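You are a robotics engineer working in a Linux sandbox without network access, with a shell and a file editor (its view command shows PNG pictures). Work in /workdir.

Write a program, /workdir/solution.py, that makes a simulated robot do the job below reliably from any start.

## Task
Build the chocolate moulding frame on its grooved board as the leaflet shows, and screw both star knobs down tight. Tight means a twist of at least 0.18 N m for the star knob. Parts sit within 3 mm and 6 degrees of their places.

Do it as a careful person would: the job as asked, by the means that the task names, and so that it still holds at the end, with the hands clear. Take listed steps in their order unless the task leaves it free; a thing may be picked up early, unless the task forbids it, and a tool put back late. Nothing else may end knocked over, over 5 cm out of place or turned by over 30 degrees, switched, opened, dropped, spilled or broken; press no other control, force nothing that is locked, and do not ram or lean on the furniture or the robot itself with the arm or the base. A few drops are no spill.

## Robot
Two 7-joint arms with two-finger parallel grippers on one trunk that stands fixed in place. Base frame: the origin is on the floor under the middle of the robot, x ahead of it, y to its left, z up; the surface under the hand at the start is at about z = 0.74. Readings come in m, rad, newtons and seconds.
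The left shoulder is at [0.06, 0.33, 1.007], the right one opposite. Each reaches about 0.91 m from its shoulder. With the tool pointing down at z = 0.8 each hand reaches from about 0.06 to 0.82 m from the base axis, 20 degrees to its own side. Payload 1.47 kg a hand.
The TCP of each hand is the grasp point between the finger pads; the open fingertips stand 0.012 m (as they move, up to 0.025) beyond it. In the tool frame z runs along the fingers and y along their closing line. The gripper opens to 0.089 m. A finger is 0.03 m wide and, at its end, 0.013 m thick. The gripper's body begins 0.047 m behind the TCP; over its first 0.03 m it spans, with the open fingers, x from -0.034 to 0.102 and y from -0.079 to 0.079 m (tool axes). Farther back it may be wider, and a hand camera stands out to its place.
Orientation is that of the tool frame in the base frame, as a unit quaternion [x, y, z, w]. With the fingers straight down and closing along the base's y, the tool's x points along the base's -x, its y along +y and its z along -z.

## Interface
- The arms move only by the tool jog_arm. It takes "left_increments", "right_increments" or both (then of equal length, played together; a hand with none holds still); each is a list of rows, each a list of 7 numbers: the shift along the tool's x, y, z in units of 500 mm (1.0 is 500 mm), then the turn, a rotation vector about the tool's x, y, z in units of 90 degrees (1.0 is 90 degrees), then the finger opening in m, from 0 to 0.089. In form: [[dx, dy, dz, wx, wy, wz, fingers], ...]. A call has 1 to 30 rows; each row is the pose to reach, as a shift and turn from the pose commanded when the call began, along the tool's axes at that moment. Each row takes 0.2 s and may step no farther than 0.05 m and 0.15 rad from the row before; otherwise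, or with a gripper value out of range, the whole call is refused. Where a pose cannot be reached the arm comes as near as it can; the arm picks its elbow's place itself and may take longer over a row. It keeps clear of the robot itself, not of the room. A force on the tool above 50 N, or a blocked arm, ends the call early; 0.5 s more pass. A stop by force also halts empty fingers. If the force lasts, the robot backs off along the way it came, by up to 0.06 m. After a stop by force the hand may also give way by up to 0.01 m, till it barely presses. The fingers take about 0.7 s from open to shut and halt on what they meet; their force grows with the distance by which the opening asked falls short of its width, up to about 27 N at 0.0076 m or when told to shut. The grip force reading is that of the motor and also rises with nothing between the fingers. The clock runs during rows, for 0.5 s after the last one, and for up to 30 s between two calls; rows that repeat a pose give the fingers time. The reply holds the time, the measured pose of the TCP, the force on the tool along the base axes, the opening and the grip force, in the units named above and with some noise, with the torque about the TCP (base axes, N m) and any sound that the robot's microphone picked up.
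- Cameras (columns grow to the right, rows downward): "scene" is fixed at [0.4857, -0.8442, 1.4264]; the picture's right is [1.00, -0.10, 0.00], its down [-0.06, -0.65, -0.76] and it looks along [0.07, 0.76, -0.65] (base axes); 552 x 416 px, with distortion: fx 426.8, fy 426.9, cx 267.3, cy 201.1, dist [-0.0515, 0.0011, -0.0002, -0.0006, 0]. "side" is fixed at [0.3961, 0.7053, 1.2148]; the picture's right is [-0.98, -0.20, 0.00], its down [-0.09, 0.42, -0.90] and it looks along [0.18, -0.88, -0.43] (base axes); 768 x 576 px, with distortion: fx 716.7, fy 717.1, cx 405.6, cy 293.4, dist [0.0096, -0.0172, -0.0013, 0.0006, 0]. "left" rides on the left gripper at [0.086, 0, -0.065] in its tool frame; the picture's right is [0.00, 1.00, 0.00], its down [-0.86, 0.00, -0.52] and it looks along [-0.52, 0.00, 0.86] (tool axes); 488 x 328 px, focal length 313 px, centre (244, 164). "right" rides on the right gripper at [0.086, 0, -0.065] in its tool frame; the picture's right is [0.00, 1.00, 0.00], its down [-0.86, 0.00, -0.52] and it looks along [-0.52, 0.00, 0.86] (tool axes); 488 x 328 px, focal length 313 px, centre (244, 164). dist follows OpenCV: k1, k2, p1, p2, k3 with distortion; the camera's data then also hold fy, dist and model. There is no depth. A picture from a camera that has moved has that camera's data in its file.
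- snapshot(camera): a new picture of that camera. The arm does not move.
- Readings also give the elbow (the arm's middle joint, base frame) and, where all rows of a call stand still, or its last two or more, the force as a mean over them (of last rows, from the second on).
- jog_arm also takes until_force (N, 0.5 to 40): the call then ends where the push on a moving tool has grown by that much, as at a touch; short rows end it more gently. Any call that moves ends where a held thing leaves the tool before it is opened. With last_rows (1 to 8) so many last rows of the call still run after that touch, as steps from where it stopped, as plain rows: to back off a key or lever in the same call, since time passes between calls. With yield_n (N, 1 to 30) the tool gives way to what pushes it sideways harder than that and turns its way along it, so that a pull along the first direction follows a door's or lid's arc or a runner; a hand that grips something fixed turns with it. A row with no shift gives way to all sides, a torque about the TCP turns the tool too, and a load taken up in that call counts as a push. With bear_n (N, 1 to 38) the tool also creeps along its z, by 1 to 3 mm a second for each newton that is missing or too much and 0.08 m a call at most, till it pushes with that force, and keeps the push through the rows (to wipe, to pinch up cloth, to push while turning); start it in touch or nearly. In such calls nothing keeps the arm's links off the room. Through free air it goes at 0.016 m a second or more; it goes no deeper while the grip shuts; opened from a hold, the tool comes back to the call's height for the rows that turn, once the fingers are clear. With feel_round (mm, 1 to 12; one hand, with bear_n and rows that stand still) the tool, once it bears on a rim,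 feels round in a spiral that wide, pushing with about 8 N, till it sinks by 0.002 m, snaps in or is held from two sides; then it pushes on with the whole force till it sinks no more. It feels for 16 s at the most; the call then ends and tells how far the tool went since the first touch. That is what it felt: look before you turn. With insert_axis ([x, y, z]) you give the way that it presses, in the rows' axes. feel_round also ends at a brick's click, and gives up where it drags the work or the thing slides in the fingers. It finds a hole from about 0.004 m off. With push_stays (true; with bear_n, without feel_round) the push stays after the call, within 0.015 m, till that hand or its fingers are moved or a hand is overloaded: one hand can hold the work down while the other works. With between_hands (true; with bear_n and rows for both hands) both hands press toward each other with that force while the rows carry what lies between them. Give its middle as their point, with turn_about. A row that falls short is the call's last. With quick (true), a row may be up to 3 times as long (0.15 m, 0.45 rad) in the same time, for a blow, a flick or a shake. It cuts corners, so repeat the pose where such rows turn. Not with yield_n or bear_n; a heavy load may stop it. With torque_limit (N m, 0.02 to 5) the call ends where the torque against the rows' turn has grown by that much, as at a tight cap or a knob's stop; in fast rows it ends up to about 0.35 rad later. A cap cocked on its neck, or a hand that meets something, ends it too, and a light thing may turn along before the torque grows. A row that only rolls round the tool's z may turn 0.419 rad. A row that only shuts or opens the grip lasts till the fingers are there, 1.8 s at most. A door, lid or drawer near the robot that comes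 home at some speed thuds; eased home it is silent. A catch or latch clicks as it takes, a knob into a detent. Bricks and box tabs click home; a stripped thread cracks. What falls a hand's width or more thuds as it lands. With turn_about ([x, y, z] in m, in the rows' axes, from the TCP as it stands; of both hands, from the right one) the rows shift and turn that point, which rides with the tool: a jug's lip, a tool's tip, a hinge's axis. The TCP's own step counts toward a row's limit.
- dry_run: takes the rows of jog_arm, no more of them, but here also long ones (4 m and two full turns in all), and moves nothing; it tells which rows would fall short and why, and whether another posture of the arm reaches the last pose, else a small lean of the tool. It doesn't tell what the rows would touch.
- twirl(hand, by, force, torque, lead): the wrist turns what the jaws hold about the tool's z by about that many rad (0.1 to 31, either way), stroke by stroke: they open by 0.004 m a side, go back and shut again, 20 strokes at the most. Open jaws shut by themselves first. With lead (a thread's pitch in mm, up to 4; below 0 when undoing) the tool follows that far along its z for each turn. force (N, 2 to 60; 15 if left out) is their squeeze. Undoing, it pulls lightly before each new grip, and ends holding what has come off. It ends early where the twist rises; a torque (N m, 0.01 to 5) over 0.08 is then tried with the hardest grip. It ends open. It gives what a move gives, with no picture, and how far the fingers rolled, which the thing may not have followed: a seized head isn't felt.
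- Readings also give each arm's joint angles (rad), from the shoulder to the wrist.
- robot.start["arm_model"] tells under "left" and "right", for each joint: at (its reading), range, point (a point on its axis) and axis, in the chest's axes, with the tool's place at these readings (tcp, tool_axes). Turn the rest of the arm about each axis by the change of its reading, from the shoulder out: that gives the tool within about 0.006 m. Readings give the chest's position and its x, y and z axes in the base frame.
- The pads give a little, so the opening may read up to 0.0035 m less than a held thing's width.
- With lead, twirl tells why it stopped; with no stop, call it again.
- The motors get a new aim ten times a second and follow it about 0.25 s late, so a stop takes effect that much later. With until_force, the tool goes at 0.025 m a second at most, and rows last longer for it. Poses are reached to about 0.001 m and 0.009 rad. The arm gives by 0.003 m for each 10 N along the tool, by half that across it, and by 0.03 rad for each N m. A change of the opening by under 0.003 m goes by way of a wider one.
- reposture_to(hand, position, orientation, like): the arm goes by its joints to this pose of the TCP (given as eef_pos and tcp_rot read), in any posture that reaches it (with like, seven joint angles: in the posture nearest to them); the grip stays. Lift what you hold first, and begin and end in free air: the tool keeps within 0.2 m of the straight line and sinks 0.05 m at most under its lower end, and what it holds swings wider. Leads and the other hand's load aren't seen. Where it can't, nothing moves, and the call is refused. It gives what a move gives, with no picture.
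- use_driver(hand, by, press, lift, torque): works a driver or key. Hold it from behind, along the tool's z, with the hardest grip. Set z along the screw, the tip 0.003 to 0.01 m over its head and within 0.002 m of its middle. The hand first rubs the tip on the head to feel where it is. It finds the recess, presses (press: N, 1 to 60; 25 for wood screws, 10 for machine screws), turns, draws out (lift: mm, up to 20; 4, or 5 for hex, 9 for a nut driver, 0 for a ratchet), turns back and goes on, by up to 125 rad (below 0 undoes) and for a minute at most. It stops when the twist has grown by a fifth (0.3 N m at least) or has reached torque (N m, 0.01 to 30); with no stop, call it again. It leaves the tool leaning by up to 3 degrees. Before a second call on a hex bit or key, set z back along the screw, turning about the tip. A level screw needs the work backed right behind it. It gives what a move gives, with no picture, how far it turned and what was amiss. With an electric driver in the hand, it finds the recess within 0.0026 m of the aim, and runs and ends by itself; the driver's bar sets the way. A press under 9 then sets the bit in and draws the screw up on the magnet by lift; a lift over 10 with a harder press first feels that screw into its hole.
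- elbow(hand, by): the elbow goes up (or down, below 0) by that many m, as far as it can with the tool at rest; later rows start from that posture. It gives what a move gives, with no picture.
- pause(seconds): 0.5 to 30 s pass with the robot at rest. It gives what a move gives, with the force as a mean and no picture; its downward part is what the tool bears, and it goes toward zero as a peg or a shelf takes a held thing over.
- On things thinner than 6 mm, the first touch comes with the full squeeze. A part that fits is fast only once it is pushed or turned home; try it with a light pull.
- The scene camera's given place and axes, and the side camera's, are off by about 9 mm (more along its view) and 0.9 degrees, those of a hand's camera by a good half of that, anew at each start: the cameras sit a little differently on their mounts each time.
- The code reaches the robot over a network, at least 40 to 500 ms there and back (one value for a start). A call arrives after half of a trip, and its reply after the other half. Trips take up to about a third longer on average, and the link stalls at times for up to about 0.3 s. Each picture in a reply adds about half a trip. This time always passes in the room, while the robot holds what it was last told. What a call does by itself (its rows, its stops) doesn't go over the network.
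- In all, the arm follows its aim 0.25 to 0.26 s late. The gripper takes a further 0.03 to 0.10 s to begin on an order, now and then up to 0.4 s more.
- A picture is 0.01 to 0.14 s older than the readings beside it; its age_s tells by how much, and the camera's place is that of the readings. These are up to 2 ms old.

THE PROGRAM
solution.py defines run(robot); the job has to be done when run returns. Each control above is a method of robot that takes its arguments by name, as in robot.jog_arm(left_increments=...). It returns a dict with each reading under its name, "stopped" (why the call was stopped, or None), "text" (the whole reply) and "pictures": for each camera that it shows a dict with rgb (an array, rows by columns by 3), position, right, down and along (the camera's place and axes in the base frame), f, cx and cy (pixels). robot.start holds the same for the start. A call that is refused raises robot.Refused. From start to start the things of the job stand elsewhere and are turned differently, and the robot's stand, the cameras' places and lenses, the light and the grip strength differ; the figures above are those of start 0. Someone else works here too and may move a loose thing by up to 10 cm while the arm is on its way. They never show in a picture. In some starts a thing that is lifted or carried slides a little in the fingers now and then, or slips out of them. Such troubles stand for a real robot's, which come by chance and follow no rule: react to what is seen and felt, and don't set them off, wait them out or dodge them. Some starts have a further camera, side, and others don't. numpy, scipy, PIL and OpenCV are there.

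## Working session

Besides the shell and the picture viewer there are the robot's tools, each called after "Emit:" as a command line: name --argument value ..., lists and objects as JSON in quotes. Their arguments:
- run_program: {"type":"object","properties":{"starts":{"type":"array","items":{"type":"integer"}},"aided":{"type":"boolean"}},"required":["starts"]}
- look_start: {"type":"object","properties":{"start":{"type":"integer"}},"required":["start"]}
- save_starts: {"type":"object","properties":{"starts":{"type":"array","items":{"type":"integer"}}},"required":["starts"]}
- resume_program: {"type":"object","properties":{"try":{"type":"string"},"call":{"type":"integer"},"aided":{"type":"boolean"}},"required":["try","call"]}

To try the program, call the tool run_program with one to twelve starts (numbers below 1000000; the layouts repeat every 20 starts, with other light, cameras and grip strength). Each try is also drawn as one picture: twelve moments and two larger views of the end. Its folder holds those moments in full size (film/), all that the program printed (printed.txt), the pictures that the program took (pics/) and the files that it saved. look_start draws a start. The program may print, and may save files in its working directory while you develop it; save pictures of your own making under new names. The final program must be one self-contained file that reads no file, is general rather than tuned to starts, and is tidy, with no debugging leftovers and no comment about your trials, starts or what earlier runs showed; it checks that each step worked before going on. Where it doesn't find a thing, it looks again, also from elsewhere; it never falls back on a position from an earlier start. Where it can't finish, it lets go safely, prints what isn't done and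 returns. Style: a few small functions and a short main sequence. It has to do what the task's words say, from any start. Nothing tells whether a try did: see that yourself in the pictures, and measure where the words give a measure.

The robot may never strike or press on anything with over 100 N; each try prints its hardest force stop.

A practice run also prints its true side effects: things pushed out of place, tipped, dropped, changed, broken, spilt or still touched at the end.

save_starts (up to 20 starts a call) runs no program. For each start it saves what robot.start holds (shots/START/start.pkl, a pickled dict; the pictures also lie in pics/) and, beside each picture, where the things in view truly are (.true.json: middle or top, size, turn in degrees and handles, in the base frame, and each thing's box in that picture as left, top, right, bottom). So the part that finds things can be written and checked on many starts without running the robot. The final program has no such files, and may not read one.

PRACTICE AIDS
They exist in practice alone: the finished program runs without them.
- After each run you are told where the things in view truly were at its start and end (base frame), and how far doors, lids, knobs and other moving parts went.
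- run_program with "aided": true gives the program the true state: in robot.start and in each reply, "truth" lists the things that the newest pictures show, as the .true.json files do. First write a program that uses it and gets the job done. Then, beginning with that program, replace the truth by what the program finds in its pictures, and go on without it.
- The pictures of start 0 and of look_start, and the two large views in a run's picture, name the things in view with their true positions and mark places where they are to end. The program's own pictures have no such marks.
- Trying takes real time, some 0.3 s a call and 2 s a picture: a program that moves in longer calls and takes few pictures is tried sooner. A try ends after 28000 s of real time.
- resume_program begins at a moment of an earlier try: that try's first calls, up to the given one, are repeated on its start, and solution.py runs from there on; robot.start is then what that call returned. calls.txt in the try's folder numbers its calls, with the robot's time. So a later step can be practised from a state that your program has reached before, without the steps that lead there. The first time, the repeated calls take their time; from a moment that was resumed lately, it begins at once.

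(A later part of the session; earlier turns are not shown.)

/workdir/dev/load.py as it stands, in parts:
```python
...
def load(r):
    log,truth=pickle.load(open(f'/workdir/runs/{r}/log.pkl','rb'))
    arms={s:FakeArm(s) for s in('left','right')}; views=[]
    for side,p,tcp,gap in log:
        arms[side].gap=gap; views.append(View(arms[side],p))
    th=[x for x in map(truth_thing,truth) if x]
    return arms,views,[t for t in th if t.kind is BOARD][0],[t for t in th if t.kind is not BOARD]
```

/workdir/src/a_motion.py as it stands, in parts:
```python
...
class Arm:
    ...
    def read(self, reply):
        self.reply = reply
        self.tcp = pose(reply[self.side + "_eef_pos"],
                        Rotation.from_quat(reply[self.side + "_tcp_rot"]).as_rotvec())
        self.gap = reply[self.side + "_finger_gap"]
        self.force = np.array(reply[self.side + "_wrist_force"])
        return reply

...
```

View /workdir/pics/m1.png

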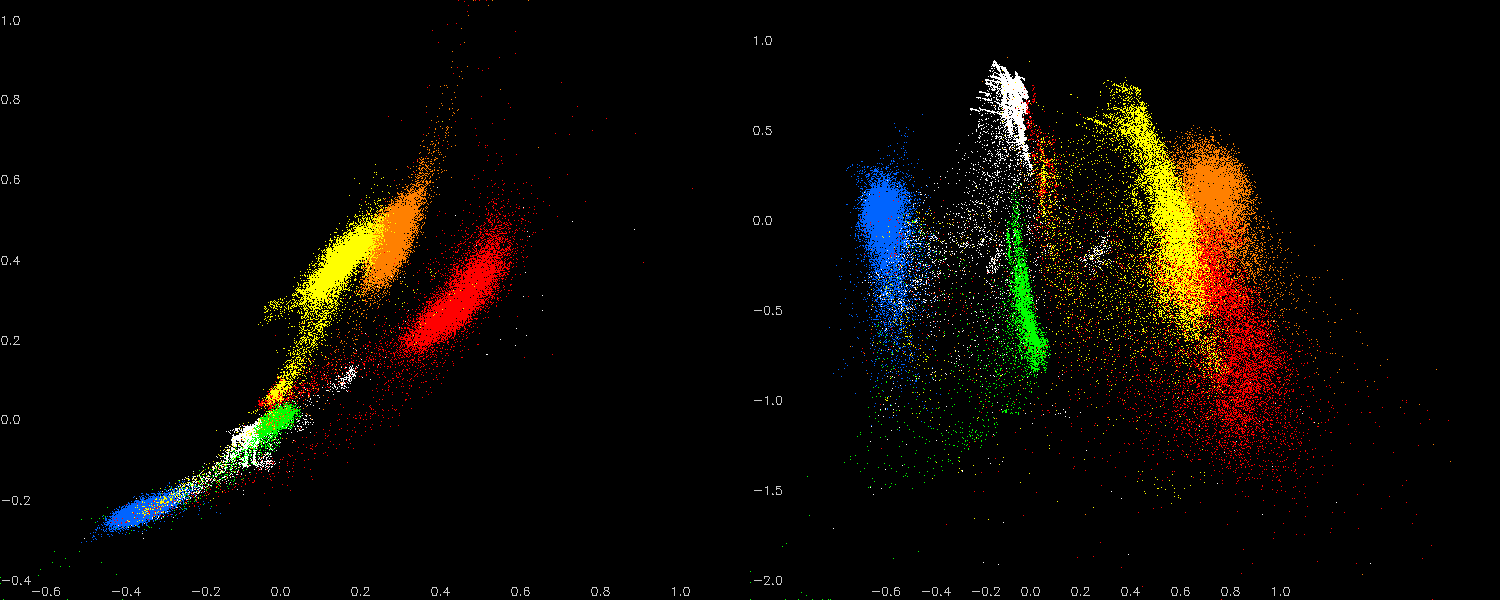

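```bash
cd /workdir && ls && cat src/a_motion.py src/b_shapes.py src/c_vision.py
```

```text
dev
pics
runs
shots
solution.py
src
start0
import cv2
import numpy as np
from scipy.optimize import least_squares
from scipy.spatial.transform import Rotation

UP = np.array([0.0, 0.0, 1.0])
OPEN = 0.089


# ---------------------------------------------------------------- poses

def pose(position=(0, 0, 0), turn=(0, 0, 0)):
    """A 4 x 4 pose from a position and a rotation vector."""
    result = np.eye(4)
    result[:3, :3] = Rotation.from_rotvec(turn).as_matrix()
    result[:3, 3] = position
    return result


def inv(frame):
    return np.linalg.inv(frame)


def apply(frame, points):
    return np.asarray(points) @ frame[:3, :3].T + frame[:3, 3]


def turn_of(frame):
    return Rotation.from_matrix(frame[:3, :3]).as_rotvec()


def unit(vectors):
    return vectors / np.maximum(np.linalg.norm(vectors, axis=-1, keepdims=True), 1e-9)


def raised(frame, height):
    return pose(UP * height) @ frame


FINGERS_DOWN = pose(turn=(0, np.pi, 0))
CAMERA = pose((0.086, 0, -0.065), (0, -0.543, 0)) @ pose(turn=(0, 0, np.pi / 2))


def tool_pose(position, yaw, swing=(0, 0, 0)):
    """Fingers down, turned by yaw about the vertical and then tipped by swing."""
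    return pose(position, swing) @ pose(turn=UP * yaw) @ FINGERS_DOWN


# ---------------------------------------------------------------- arms

class Arm:
    def __init__(self, robot, side):
        self.robot, self.side = robot, side
        self.sign = 1 if side == "left" else -1
        self.shoulder = np.array([0.06, 0.33 * self.sign, 1.007])
        self.mount = np.zeros(6)
        self.opening = OPEN
        self.read(robot.start)

    def read(self, reply):
        self.reply = reply
        self.tcp = pose(reply[self.side + "_eef_pos"],
                        Rotation.from_quat(reply[self.side + "_tcp_rot"]).as_rotvec())
        self.gap = reply[self.side + "_finger_gap"]
        self.force = np.array(reply[self.side + "_wrist_force"])
        return reply

    def angles(self, tcp):
        """Yaw, counted within the wrist's range, and swing of a tool pose."""
        swing = unit(np.cross(-UP, tcp[:3, 2])) * np.arccos(np.clip(-tcp[2, 2], -1, 1))
        yaw = turn_of(pose(turn=-swing) @ tcp @ FINGERS_DOWN)[2]
        return self.sign * ((self.sign * yaw + 1.1) % (2 * np.pi) - 1.1), swing

    def play(self, poses, **options):
        """One call through the given tool poses."""
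        steps = [inv(self.tcp) @ p for p in poses]
        rows = [[*map(float, s[:3, 3] / 0.5), *map(float, turn_of(s) / (np.pi / 2)),
                 float(self.opening)] for s in steps]
        return self.read(self.robot.jog_arm(**{self.side + "_increments": rows}, **options))

    def move(self, goal, step=0.045, **options):
        """Go straight toward a tool pose; False if something stopped the hand."""
        yaw, swing = self.angles(goal)
        for _ in range(3):
            start = self.tcp[:3, 3]
            yaw0, swing0 = self.angles(self.tcp)
            shift = goal[:3, 3] - start
            turn = abs(yaw - yaw0) + np.linalg.norm(swing - swing0)
            count = int(max(np.linalg.norm(shift) / step, turn / 0.135)) + 1
            path = [tool_pose(start + t * shift, yaw0 + t * (yaw - yaw0), swing0 + t * (swing - swing0))
                    for t in np.linspace(0, 1, count + 1)[1:23]]
            if self.play(path + path[-1:], **options)["stopped"]:
                return False
            if count <= 22:
                break
        return True

    def heading(self, tcp):
        """Direction from the shoulder to the tool, positive to the arm's own side."""
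        offset = tcp[:3, 3] - self.shoulder
        return self.sign * np.arctan2(offset[1], offset[0])

    def stretch(self, tcp):
        """The least distance from shoulder to wrist that a tool pose needs."""
        offset = tcp[:3, 3] - 0.247 * tcp[:3, 2] - self.shoulder
        along = offset @ tcp[:3, 2]
        return np.hypot(along, np.linalg.norm(offset - along * tcp[:3, 2]) - 0.076)

    def reposture(self, goal):
        """Go to a pose in free air with the elbow out, where all joints have room."""
        heading = self.heading(goal)
        wrist = self.sign * self.angles(goal)[0] - heading + 0.4 - np.pi
        like = [-1.0 - heading, 0.6, 1.2, 1.9, -0.5, 1.4, np.clip(wrist, -2.9, 2.9)]
        try:
            self.read(self.robot.reposture_to(
                hand=self.side, position=goal[:3, 3].tolist(), like=[float(a) for a in like],
                orientation=Rotation.from_matrix(goal[:3, :3]).as_quat().tolist()))
        except self.robot.Refused as why:
            print("reposture refused", why)
            self.move(goal)

    def error(self, goal):
        """Distance and angle between the tool and a pose."""
        offset = inv(self.tcp) @ goal
        return np.linalg.norm(offset[:3, 3]), np.linalg.norm(turn_of(offset))

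    def grip(self, opening):
        self.opening = opening
        self.play([self.tcp] * 4)


def viewpoint(target, distance, yaw, pitch):
    """The tool pose whose camera sees target from that far, pitch away from straight down."""
    tcp = pose(turn=UP * yaw) @ pose(turn=(0, 0.543 - pitch, 0)) @ FINGERS_DOWN
    camera = tcp @ CAMERA
    tcp[:3, 3] = np.asarray(target) - distance * camera[:3, 2] - camera[:3, 3]
    return tcp


# ---------------------------------------------------------------- shapes of the parts

BOARD_HEIGHT = 0.029
PITCH = 0.054
STUD = 0.132


def block(x, y, z):
    """Corners of a box from its three ranges."""
    return np.array([(a, b, c) for a in x for b in y for c in z], float)


def loop(corners, spacing=0.004):
    """Points along a closed polygon, each with its direction."""
    rows = []
    for a, b in zip(corners, np.roll(corners, -1, axis=0)):
        count = max(int(np.linalg.norm(b - a) / spacing), 1)
        rows += [(a + (b - a) * (k + 0.5) / count, unit(b - a)) for k in range(count)]
    return np.array(rows)


def ring(radius, z, count=24):
    angle = np.arange(count) * 2 * np.pi / count
    return np.c_[radius * np.cos(angle), radius * np.sin(angle), np.full(count, z)]


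def rectangle(x, y, z):
    return np.array([(x[0], y[0], z), (x[1], y[0], z), (x[1], y[1], z), (x[0], y[1], z)])


def span(size, middle=0.0):
    return middle - size / 2, middle + size / 2


def outer_edges(boxes, spacing=0.004):
    """Points on the jutting edges of a union of boxes."""
    rows = []
    for box in boxes:
        for i, j in [(i, i + d) for d in (1, 2, 4) for i in range(8) if not i & d]:
            rows += list(loop(box[[i, j]], spacing)[::2])
    rows = np.array(rows)
    around = rows[:, :1] + 1e-4 * block((-1, 1), (-1, 1), (-1, 1))
    inside = np.any([((around > b[0]) & (around < b[7])).all(2) for b in boxes], axis=0)
    return rows[inside.sum(1) <= 2]


class Kind:
    """A sort of part: x runs along it, y across it, z points up once it is in its place."""

    def __init__(self, name, colour, size, pieces, edges=None, marks=None):
        self.name, self.colour, self.size, self.pieces = name, colour, np.array(size), pieces
        self.edges = outer_edges(pieces, 0.002) if edges is None else edges
        self.marks = np.zeros((0, 2, 3)) if marks is None else marks


def notched(name, colour, size, notches, depth, side):
    """A bar with notches (middle, width) cut into its upper (side 1) or lower (-1) edge."""
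    length, thickness, height = size
    floor = side * (height / 2 - depth)
    cuts = [-length / 2, *[x for middle, width in notches for x in span(width, middle)], length / 2]
    teeth = [block(x, span(thickness), sorted((floor, side * height / 2)))
             for x in zip(cuts[::2], cuts[1::2])]
    back = block(span(length), span(thickness), sorted((floor, -side * height / 2)))
    return Kind(name, colour, size, [back] + teeth)


def board_kind():
    """The board's frame lies in its top face."""
    x, y = span(0.316), span(0.2)
    rims = [rectangle(span(0.018 if abs(k) == 2 else 0.012, k * PITCH), span(0.1796), 0)
            for k in range(-2, 3)]
    body = [block(x, y, (-BOARD_HEIGHT, 0))]
    return Kind("board", "board", (0.316, 0.2, BOARD_HEIGHT), body, outer_edges(body, 0.003),
                np.vstack([loop(r, 0.008) for r in rims + [rectangle(x, y, 0)]]))


def knob_kind():
    radius = 0.0165 + 0.0015 * np.cos(np.arange(48) * np.pi / 4)
    low, high = ring(radius, 0.0, 48), ring(radius, 0.010, 48)
    lobes = [np.vstack([np.roll(rim, 4 - 8 * k, axis=0)[:9] for rim in (low, high)]
                       + [[(0, 0, 0), (0, 0, 0.012)]]) for k in range(6)]
    hub = ring(0.009, -0.012)
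    return Kind("star knob", "black", (0.036, 0.036, 0.024), lobes + [np.vstack([hub, ring(0.009, 0)])],
                np.vstack([loop(low), loop(high), loop(hub)]))


NARROW, WIDE, RAIL_OFFSET = 0.0092, 0.0152, 0.068
SLAT_NOTCHES = [(-RAIL_OFFSET, WIDE), (0, NARROW), (RAIL_OFFSET, WIDE)]
RAIL_NOTCHES = [(k * PITCH, WIDE if abs(k) == 2 else NARROW) for k in range(-2, 3)]
BOARD = board_kind()
CROSS_SLAT = notched("cross slat", "pale", (0.176, 0.008, 0.030), SLAT_NOTCHES, 0.013, 1)
END_SLAT = notched("end slat", "dark", (0.176, 0.014, 0.030), SLAT_NOTCHES, 0.013, 1)
DIVIDING_RAIL = notched("dividing rail", "pale", (0.246, 0.008, 0.026), RAIL_NOTCHES, 0.013, -1)
SIDE_RAIL = notched("side rail", "dark", (0.292, 0.014, 0.026), RAIL_NOTCHES, 0.013, -1)
CLAMP_BAR = notched("clamp bar", "metal", (0.172, 0.024, 0.020), [(0, 0.154)], 0.008, -1)
CLAMP_BAR.marks = loop(ring(0.005, 0.010))
KNOB = knob_kind()


class Thing:
    def __init__(self, kind, frame):
        self.kind, self.frame, self.score = kind, frame, 0.0


# ---------------------------------------------------------------- pictures

def ramp(values, zero, one):
    return np.clip((values - zero) / (one - zero), 0, 1)


def sample(image, pixels):
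    pixels = np.clip(pixels, -9, 999).astype(np.float32)
    return cv2.remap(image, pixels[..., 0], pixels[..., 1], cv2.INTER_LINEAR)


class View:
    """A hand camera's picture with the place that it was taken from."""

    def __init__(self, arm, picture):
        self.arm, self.focal = arm, picture["f"]
        self.centre = np.array([picture["cx"], picture["cy"]]) - 0.5
        self.nominal = pose(picture["position"])
        self.nominal[:3, :3] = np.transpose([picture["right"], picture["down"], picture["along"]])
        self.tcp, self.gap = self.nominal @ inv(CAMERA), arm.gap
        self.rgb = cv2.GaussianBlur(picture["rgb"].astype(np.float32), (0, 0), 0.6)

    @property
    def camera(self):
        return self.nominal @ pose(self.arm.mount[:3], self.arm.mount[3:])

    def project(self, points):
        local = apply(inv(self.camera), points)
        return local[..., :2] / np.maximum(local[..., 2:], 0.005) * self.focal + self.centre

    def paint(self, frame, pieces):
        """The mask of convex pieces that stand at frame."""
        mask = np.zeros(self.rgb.shape[:2], np.uint8)
        for piece in pieces:
            hull = cv2.convexHull(self.project(apply(frame, piece)).astype(np.float32))
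            cv2.fillConvexPoly(mask, np.round(hull * 16).astype(np.int32), 1, shift=4)
        return mask.astype(np.float32)

    def clear(self):
        """The mask of what the fingers leave in sight."""
        tip, inner = fingertip(self.gap), self.gap / 2
        finger = np.vstack([block(span(0.030), (inner, inner + 0.016), (tip + 0.001,)),
                            block(span(0.036), (inner, inner + 0.032), (-0.045,))])
        mask = 1 - self.paint(self.tcp, [finger, finger * (1, -1, 1)])
        mask[[0, -1]] = mask[:, [0, -1]] = 0
        return cv2.erode(mask, np.ones((5, 5)))


def fingertip(gap):
    """How far the fingertips stand beyond the TCP."""
    return float(np.interp(gap, (0.03, 0.05, 0.07, OPEN), (0.0242, 0.0222, 0.018, 0.012)))
```

```bash
cd /workdir && cat solution.py | tail -70 && cat dev/load.py dev/cal0.py dev/col2.py dev/mont.py
```

```text
                break
        return True

    def heading(self, tcp):
        """Direction from the shoulder to the tool, positive to the arm's own side."""
        offset = tcp[:3, 3] - self.shoulder
        return self.sign * np.arctan2(offset[1], offset[0])

    def stretch(self, tcp):
        """The least distance from shoulder to wrist that a tool pose needs."""
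        offset = tcp[:3, 3] - 0.247 * tcp[:3, 2] - self.shoulder
        along = offset @ tcp[:3, 2]
        return np.hypot(along, np.linalg.norm(offset - along * tcp[:3, 2]) - 0.076)

    def reposture(self, goal):
        """Go to a pose in free air with the elbow out, where all joints have room."""
        heading = self.heading(goal)
        wrist = self.sign * self.angles(goal)[0] - heading + 0.4 - np.pi
        like = [-1.0 - heading, 0.6, 1.2, 1.9, -0.5, 1.4, np.clip(wrist, -2.9, 2.9)]
        try:
            self.read(self.robot.reposture_to(
                hand=self.side, position=goal[:3, 3].tolist(), like=[float(a) for a in like],
                orientation=Rotation.from_matrix(goal[:3, :3]).as_quat().tolist()))
        except self.robot.Refused as why:
            print("reposture refused", why)
            self.move(goal)

    def error(self, goal):
        """Distance and angle between the tool and a pose."""
        offset = inv(self.tcp) @ goal
        return np.linalg.norm(offset[:3, 3]), np.linalg.norm(turn_of(offset))

    def grip(self, opening):
        self.opening = opening
        self.play([self.tcp] * 4)


def viewpoint(target, distance, yaw, pitch):
    """The tool pose whose camera sees target from that far, pitch away from straight down."""
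    tcp = pose(turn=UP * yaw) @ pose(turn=(0, 0.543 - pitch, 0)) @ FINGERS_DOWN
    camera = tcp @ CAMERA
    tcp[:3, 3] = np.asarray(target) - distance * camera[:3, 2] - camera[:3, 3]
    return tcp
import pickle
def run(robot):
    L, R = Arm(robot, 'left'), Arm(robot, 'right')
    log = []; truth = {}
    def home(a): return tool_pose([0.36, 0.45*a.sign, 1.05], 1.0*a.sign)
    def look(a, *args):
        g = viewpoint(*args)
        while a.stretch(g) > 0.625:
            g[:2,3] += 0.01*unit(a.shoulder[:2]-g[:2,3])
        a.move(g)
        r = robot.snapshot(camera=a.side)
        print(a.side, np.round(g[:3,3],3), np.round(a.error(g),4), a.reply['stopped'], a.reply[a.side+'_joint angles'], a.reply['time'])
        log.append((a.side, r['pictures'][a.side], a.tcp, a.gap))
        for t in r['truth']: truth[(t['name'],tuple(t['centre']))] = t
    B = [t for t in robot.start['truth'] if t['name']=='grooved board'][0]['centre']
    B = np.array([B[0],B[1],0.77])
    for a in (L, R):
        a.reposture(home(a)); print(a.error(home(a)), a.reply[a.side+'_joint angles'], a.reply['time'])
    for a in (R, L):
        s = a.sign
        for x, y, pitch in [(0.38,0.42,0.1),(0.68,0.42,0.35),(0.68,0.14,0.35),(0.38,0.14,0.1)]:
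            look(a, [x, s*y-0.02, 0.74], 0.39, 0.3*s if y>0.3 else 0, pitch)
        for dist, yaw, pitch in [(0.26,0,0.7),(0.3,1.57,0.1),(0.27,2.9,0.45),(0.25,4.0,0.75)]:
            look(a, B, dist, s*yaw, pitch)
        a.move(home(a))
    pickle.dump((log, list(truth.values())), open('log.pkl','wb'))
    print(' '*1500)
import pickle,glob,time,sys
for f in sorted(glob.glob('/workdir/src/*.py')): exec(compile(open(f).read(),f,'exec'))
np.set_printoptions(precision=2,suppress=True,linewidth=200)
class FakeArm:
    def __init__(s,side): s.side=side; s.mount=np.zeros(6); s.gap=0.089; s.tint=None
KINDS={k.name:k for k in (CROSS_SLAT,END_SLAT,DIVIDING_RAIL,SIDE_RAIL,CLAMP_BAR,KNOB)}
DATA=['007_start1','007_start17','007_start3','007_start13','006_start4','006_start15']
def truth_thing(t):
    if t['name']=='grooved board': return Thing(BOARD,pose([*t['centre'][:2],0.74+BOARD_HEIGHT],UP*np.radians(t['yaw'])))
    if t['name'] not in KINDS: return None
    return Thing(KINDS[t['name']],pose(t['centre'],UP*np.radians(t['yaw']+(90 if t['name']=='clamp bar' else 0)))@pose(turn=(np.radians(t['tilt']),0,0)))
def load(r):
    log,truth=pickle.load(open(f'/workdir/runs/{r}/log.pkl','rb'))
    arms={s:FakeArm(s) for s in('left','right')}; views=[]
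    for side,p,tcp,gap in log:
        arms[side].gap=gap; views.append(View(arms[side],p))
    th=[x for x in map(truth_thing,truth) if x]
    return arms,views,[t for t in th if t.kind is BOARD][0],[t for t in th if t.kind is not BOARD]
import numpy as np, cv2, pickle
from scipy.spatial.transform import Rotation as Rot
from scipy.optimize import least_squares
from scipy.ndimage import map_coordinates, gaussian_filter
log=pickle.load(open('runs/003_start4/log.pkl','rb'))
pics=[list(r['pictures'].values())[0] for r in log]
def cam(p,c):
    R=np.array([p['right'],p['down'],p['along']]).T
    return R@Rot.from_rotvec(c[3:6]).as_matrix(), np.array(p['position'])+R@c[:3], p['f']*(1+c[6])
def proj(p,c,X):
    R,t,f=cam(p,c); Y=(X-t)@R
    r2=(Y[:,0]**2+Y[:,1]**2)/Y[:,2]**2
    return Y[:,:2]/Y[:,2:]*f*(1+c[7]*r2)[:,None]+[p['cx']-0.5,p['cy']-0.5]
def ortho(p,c,o,ex,ey,w,h,res):
    u,v=np.meshgrid(np.arange(-w,w,res),np.arange(-h,h,res))
    X=np.array(o)+u.reshape(-1,1)*np.array(ex)+v.reshape(-1,1)*np.array(ey)
    q=proj(p,c,X).reshape(*u.shape,2).astype(np.float32)
    return cv2.remap(p['rgb'],q[...,0],q[...,1],cv2.INTER_CUBIC)
def rect(cx,l,w):
    P=np.array([[cx-l/2,-w/2],[cx+l/2,-w/2],[cx+l/2,w/2],[cx-l/2,w/2]])
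    return [(P[i],P[(i+1)%4]) for i in range(4)]
def model(x):
    bx,by,bz,yaw,pitch,w1,w2,gl=x[8:16]
    E=rect(0,0.316,0.2)
    for k in range(-2,3): E+=rect(k*pitch,w2 if abs(k)==2 else w1,gl)
    ns=[40,25,40,25]+[3,20,3,20]*5
    P=[];D=[];I=[]
    for i,((a,b),n) in enumerate(zip(E,ns)):
        t=(np.arange(n)+1)/(n+1); P.append(a+(b-a)*t[:,None]); D.append(np.tile((b-a)/np.linalg.norm(b-a),(n,1))); I+=[i]*n
    R=Rot.from_euler('z',yaw).as_matrix()[:,:2]
    return np.vstack(P)@R.T+[bx,by,bz],np.vstack(D)@R.T,np.array(I)
if __name__=='__main__':
    x=np.array([0,0,0,0,0,0,0,0,0.334,-0.043,0.762,np.radians(-89),0.0535,0.012,0.018,0.18])
    use=[0,1,2,3,4,5,6,7,8,10,11,13]
    for rng in [14,10,6,4,3,2,2,2]:
        P,D,I=model(x); obs=[]
        for i in use:
            p=pics[i]; q=proj(p,x,P); d=proj(p,x,P+D*1e-4)-q; d/=np.linalg.norm(d,axis=1)[:,None]; n=d[:,::-1]*[1,-1]
            s=np.arange(-rng-1,rng+1.01,0.25); S=q[:,None]+n[:,None]*s[None,:,None]
            ok=(S[...,0].min(1)>1)&(S[...,0].max(1)<486)&(S[...,1].min(1)>1)&(S[...,1].max(1)<326)&~((q[:,1]>220)&((q[:,0]<120)|(q[:,0]>350)))
            R,t,f=cam(p,x); ok&=((P-t)@R)[:,2]>0.03
            if rng>5: ok&=I<4
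            im=gaussian_filter(p['rgb'].astype(float),(0.6,0.6,0))
            V=np.stack([map_coordinates(im[...,k],[S[...,1],S[...,0]],order=3) for k in range(3)],-1)
            g=np.linalg.norm(V[:,4:]-V[:,:-4],axis=2); k=g.argmax(1); ok&=(g.max(1)>6)&(k>0)&(k<g.shape[1]-1)
            obs.append((i,ok,q+n*s[k+2][:,None],n))
        def res(x):
            P,D,I=model(x)
            r=[(((proj(pics[i],x,P)-q)*n).sum(1))[ok] for i,ok,q,n in obs]
            return np.concatenate(r+[x[:3]/0.005*.3,x[3:6]/0.01*.3,x[6:8]/0.01*(30 if rng>3 else .3),[(x[10]-0.762)/0.005*.3],(x[12:]-[0.0535,0.012,0.018,0.18])/0.01])
        o=least_squares(res,x,loss='cauchy',f_scale=max(0.4,rng/5),x_scale=0.001); x=o.x
        print(rng,np.round(x*1000,2),np.median(abs(o.fun)))
    P,D,I=model(x)
    for i,ok,q,n in obs:
        r=((proj(pics[i],x,P)-q)*n).sum(1); print(i,ok.sum(),np.round(np.median(abs(r[ok])),2),[round(np.median(r[ok&(I==e)]),2) if (ok&(I==e)).any() else None for e in range(4)])
    np.save('dev/x003.npy',x)
exec(open('dev/load.py').read())
import collections
S=collections.defaultdict(list)
for r in DATA:
    arms,views,board,th=load(r)
    for v in views:
        im=v.rgb+2; a=np.log(im[...,0]/im[...,1]); b=np.log(im[...,1]/im[...,2]); l=im.mean(2)
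        tb=(a+b<-0.3)&(l>40)
        if tb.sum()<3000: continue
        a=a-np.median(a[tb])-0.35; b=b-np.median(b[tb])-0.23; l=np.log(l/np.median(l[tb]))
        cl=v.clear()
        allm=[v.paint(t.frame,t.kind.pieces) for t in th]; tot=sum(allm); bm=v.paint(board.frame,BOARD.pieces)
        for t,m in list(zip(th,allm))+[(board,bm)]:
            if np.linalg.norm(v.camera[:3,3]-t.frame[:3,3])>0.5 or (v.camera[:3,2]@(t.frame[:3,3]-v.camera[:3,3]))<0.15: continue
            other=cv2.dilate(tot+bm-m,np.ones((9,9)))
            k=(cv2.erode(m*cl,np.ones((11,11)))>0)&(other==0)
            S[t.kind.colour].append(np.c_[a[k],b[k],l[k]])
        S['table'].append(np.c_[a[tb],b[tb],l[tb]][::20])
img=np.zeros((600,1500,3),np.uint8)
cols=dict(table=(255,100,0),board=(0,128,255),pale=(0,255,255),dark=(0,0,255),metal=(255,255,255),black=(0,255,0))
for c,x in S.items():
    x=np.vstack(x); print(c,len(x),np.percentile(x,[5,25,50,75,95],axis=0).T.ravel())
    x=x[np.random.permutation(len(x))[:15000]]
    for p in x:
        img[np.clip(int(420-p[1]*400),0,599),np.clip(int(280+p[0]*400),0,749)]=cols[c]
        img[np.clip(int(220-p[2]*180),0,599),np.clip(int(1030+(p[0]+p[1])*250),750,1499)]=cols[c]
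for k in np.arange(-0.6,1.01,0.2):
    cv2.putText(img,'%.1f'%k,(int(270+k*400),595),0,0.4,(200,200,200)); cv2.putText(img,'%.1f'%k,(0,int(424-k*400)),0,0.4,(200,200,200))
    cv2.putText(img,'%.1f'%k,(int(1020+k*250),595),0,0.4,(200,200,200))
for k in np.arange(-2,1.1,0.5): cv2.putText(img,'%.1f'%k,(752,int(224-k*180)),0,0.4,(200,200,200))
cv2.imwrite('pics/m1.png',img)
import cv2,numpy as np,sys
def mont(files,out,cols,w=None):
    ims=[cv2.imread(f) for f in files]
    ims=[i for i in ims if i is not None]
    H=max(i.shape[0] for i in ims);W=max(i.shape[1] for i in ims)
    rows=(len(ims)+cols-1)//cols
    M=np.zeros((rows*H,cols*W,3),np.uint8)
    for k,i in enumerate(ims):
        M[k//cols*H:k//cols*H+i.shape[0],k%cols*W:k%cols*W+i.shape[1]]=i
    if w: M=cv2.resize(M,None,fx=w,fy=w,interpolation=cv2.INTER_CUBIC if w>1 else cv2.INTER_AREA)
    cv2.imwrite(out,M)
if __name__=='__main__':
    mont(sys.argv[4:],sys.argv[1],int(sys.argv[2]),float(sys.argv[3]))
```

```bash
cd /workdir && ls runs/007_start1 runs/007_start1/pics | head -50; python3 - <<'E'
exec(open('dev/load.py').read())
arms,views,board,th=load('007_start1')
ims=[v.rgb[...,::-1].astype(np.uint8) for v in views]
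M=np.vstack([np.hstack(ims[i*4:i*4+4]) for i in range(4)])
cv2.imwrite('pics/m1.png',M)
E
```

```text
runs/007_start1:
calls.txt
film
film.png
log.pkl
pics
printed.txt
solution.py

runs/007_start1/pics:
000_left.json
000_left.png
000_right.json
000_right.png
000_scene.json
000_scene.png
000_side.json
000_side.png
005_right.json
005_right.png
008_right.json
008_right.png
010_right.json
010_right.png
012_right.json
012_right.png
015_right.json
015_right.png
017_right.json
017_right.png
020_right.json
020_right.png
022_right.json
022_right.png
027_left.json
027_left.png
030_left.json
030_left.png
032_left.json
032_left.png
034_left.json
034_left.png
037_left.json
037_left.png
039_left.json
039_left.png
042_left.json
042_left.png
044_left.json
044_left.png
```

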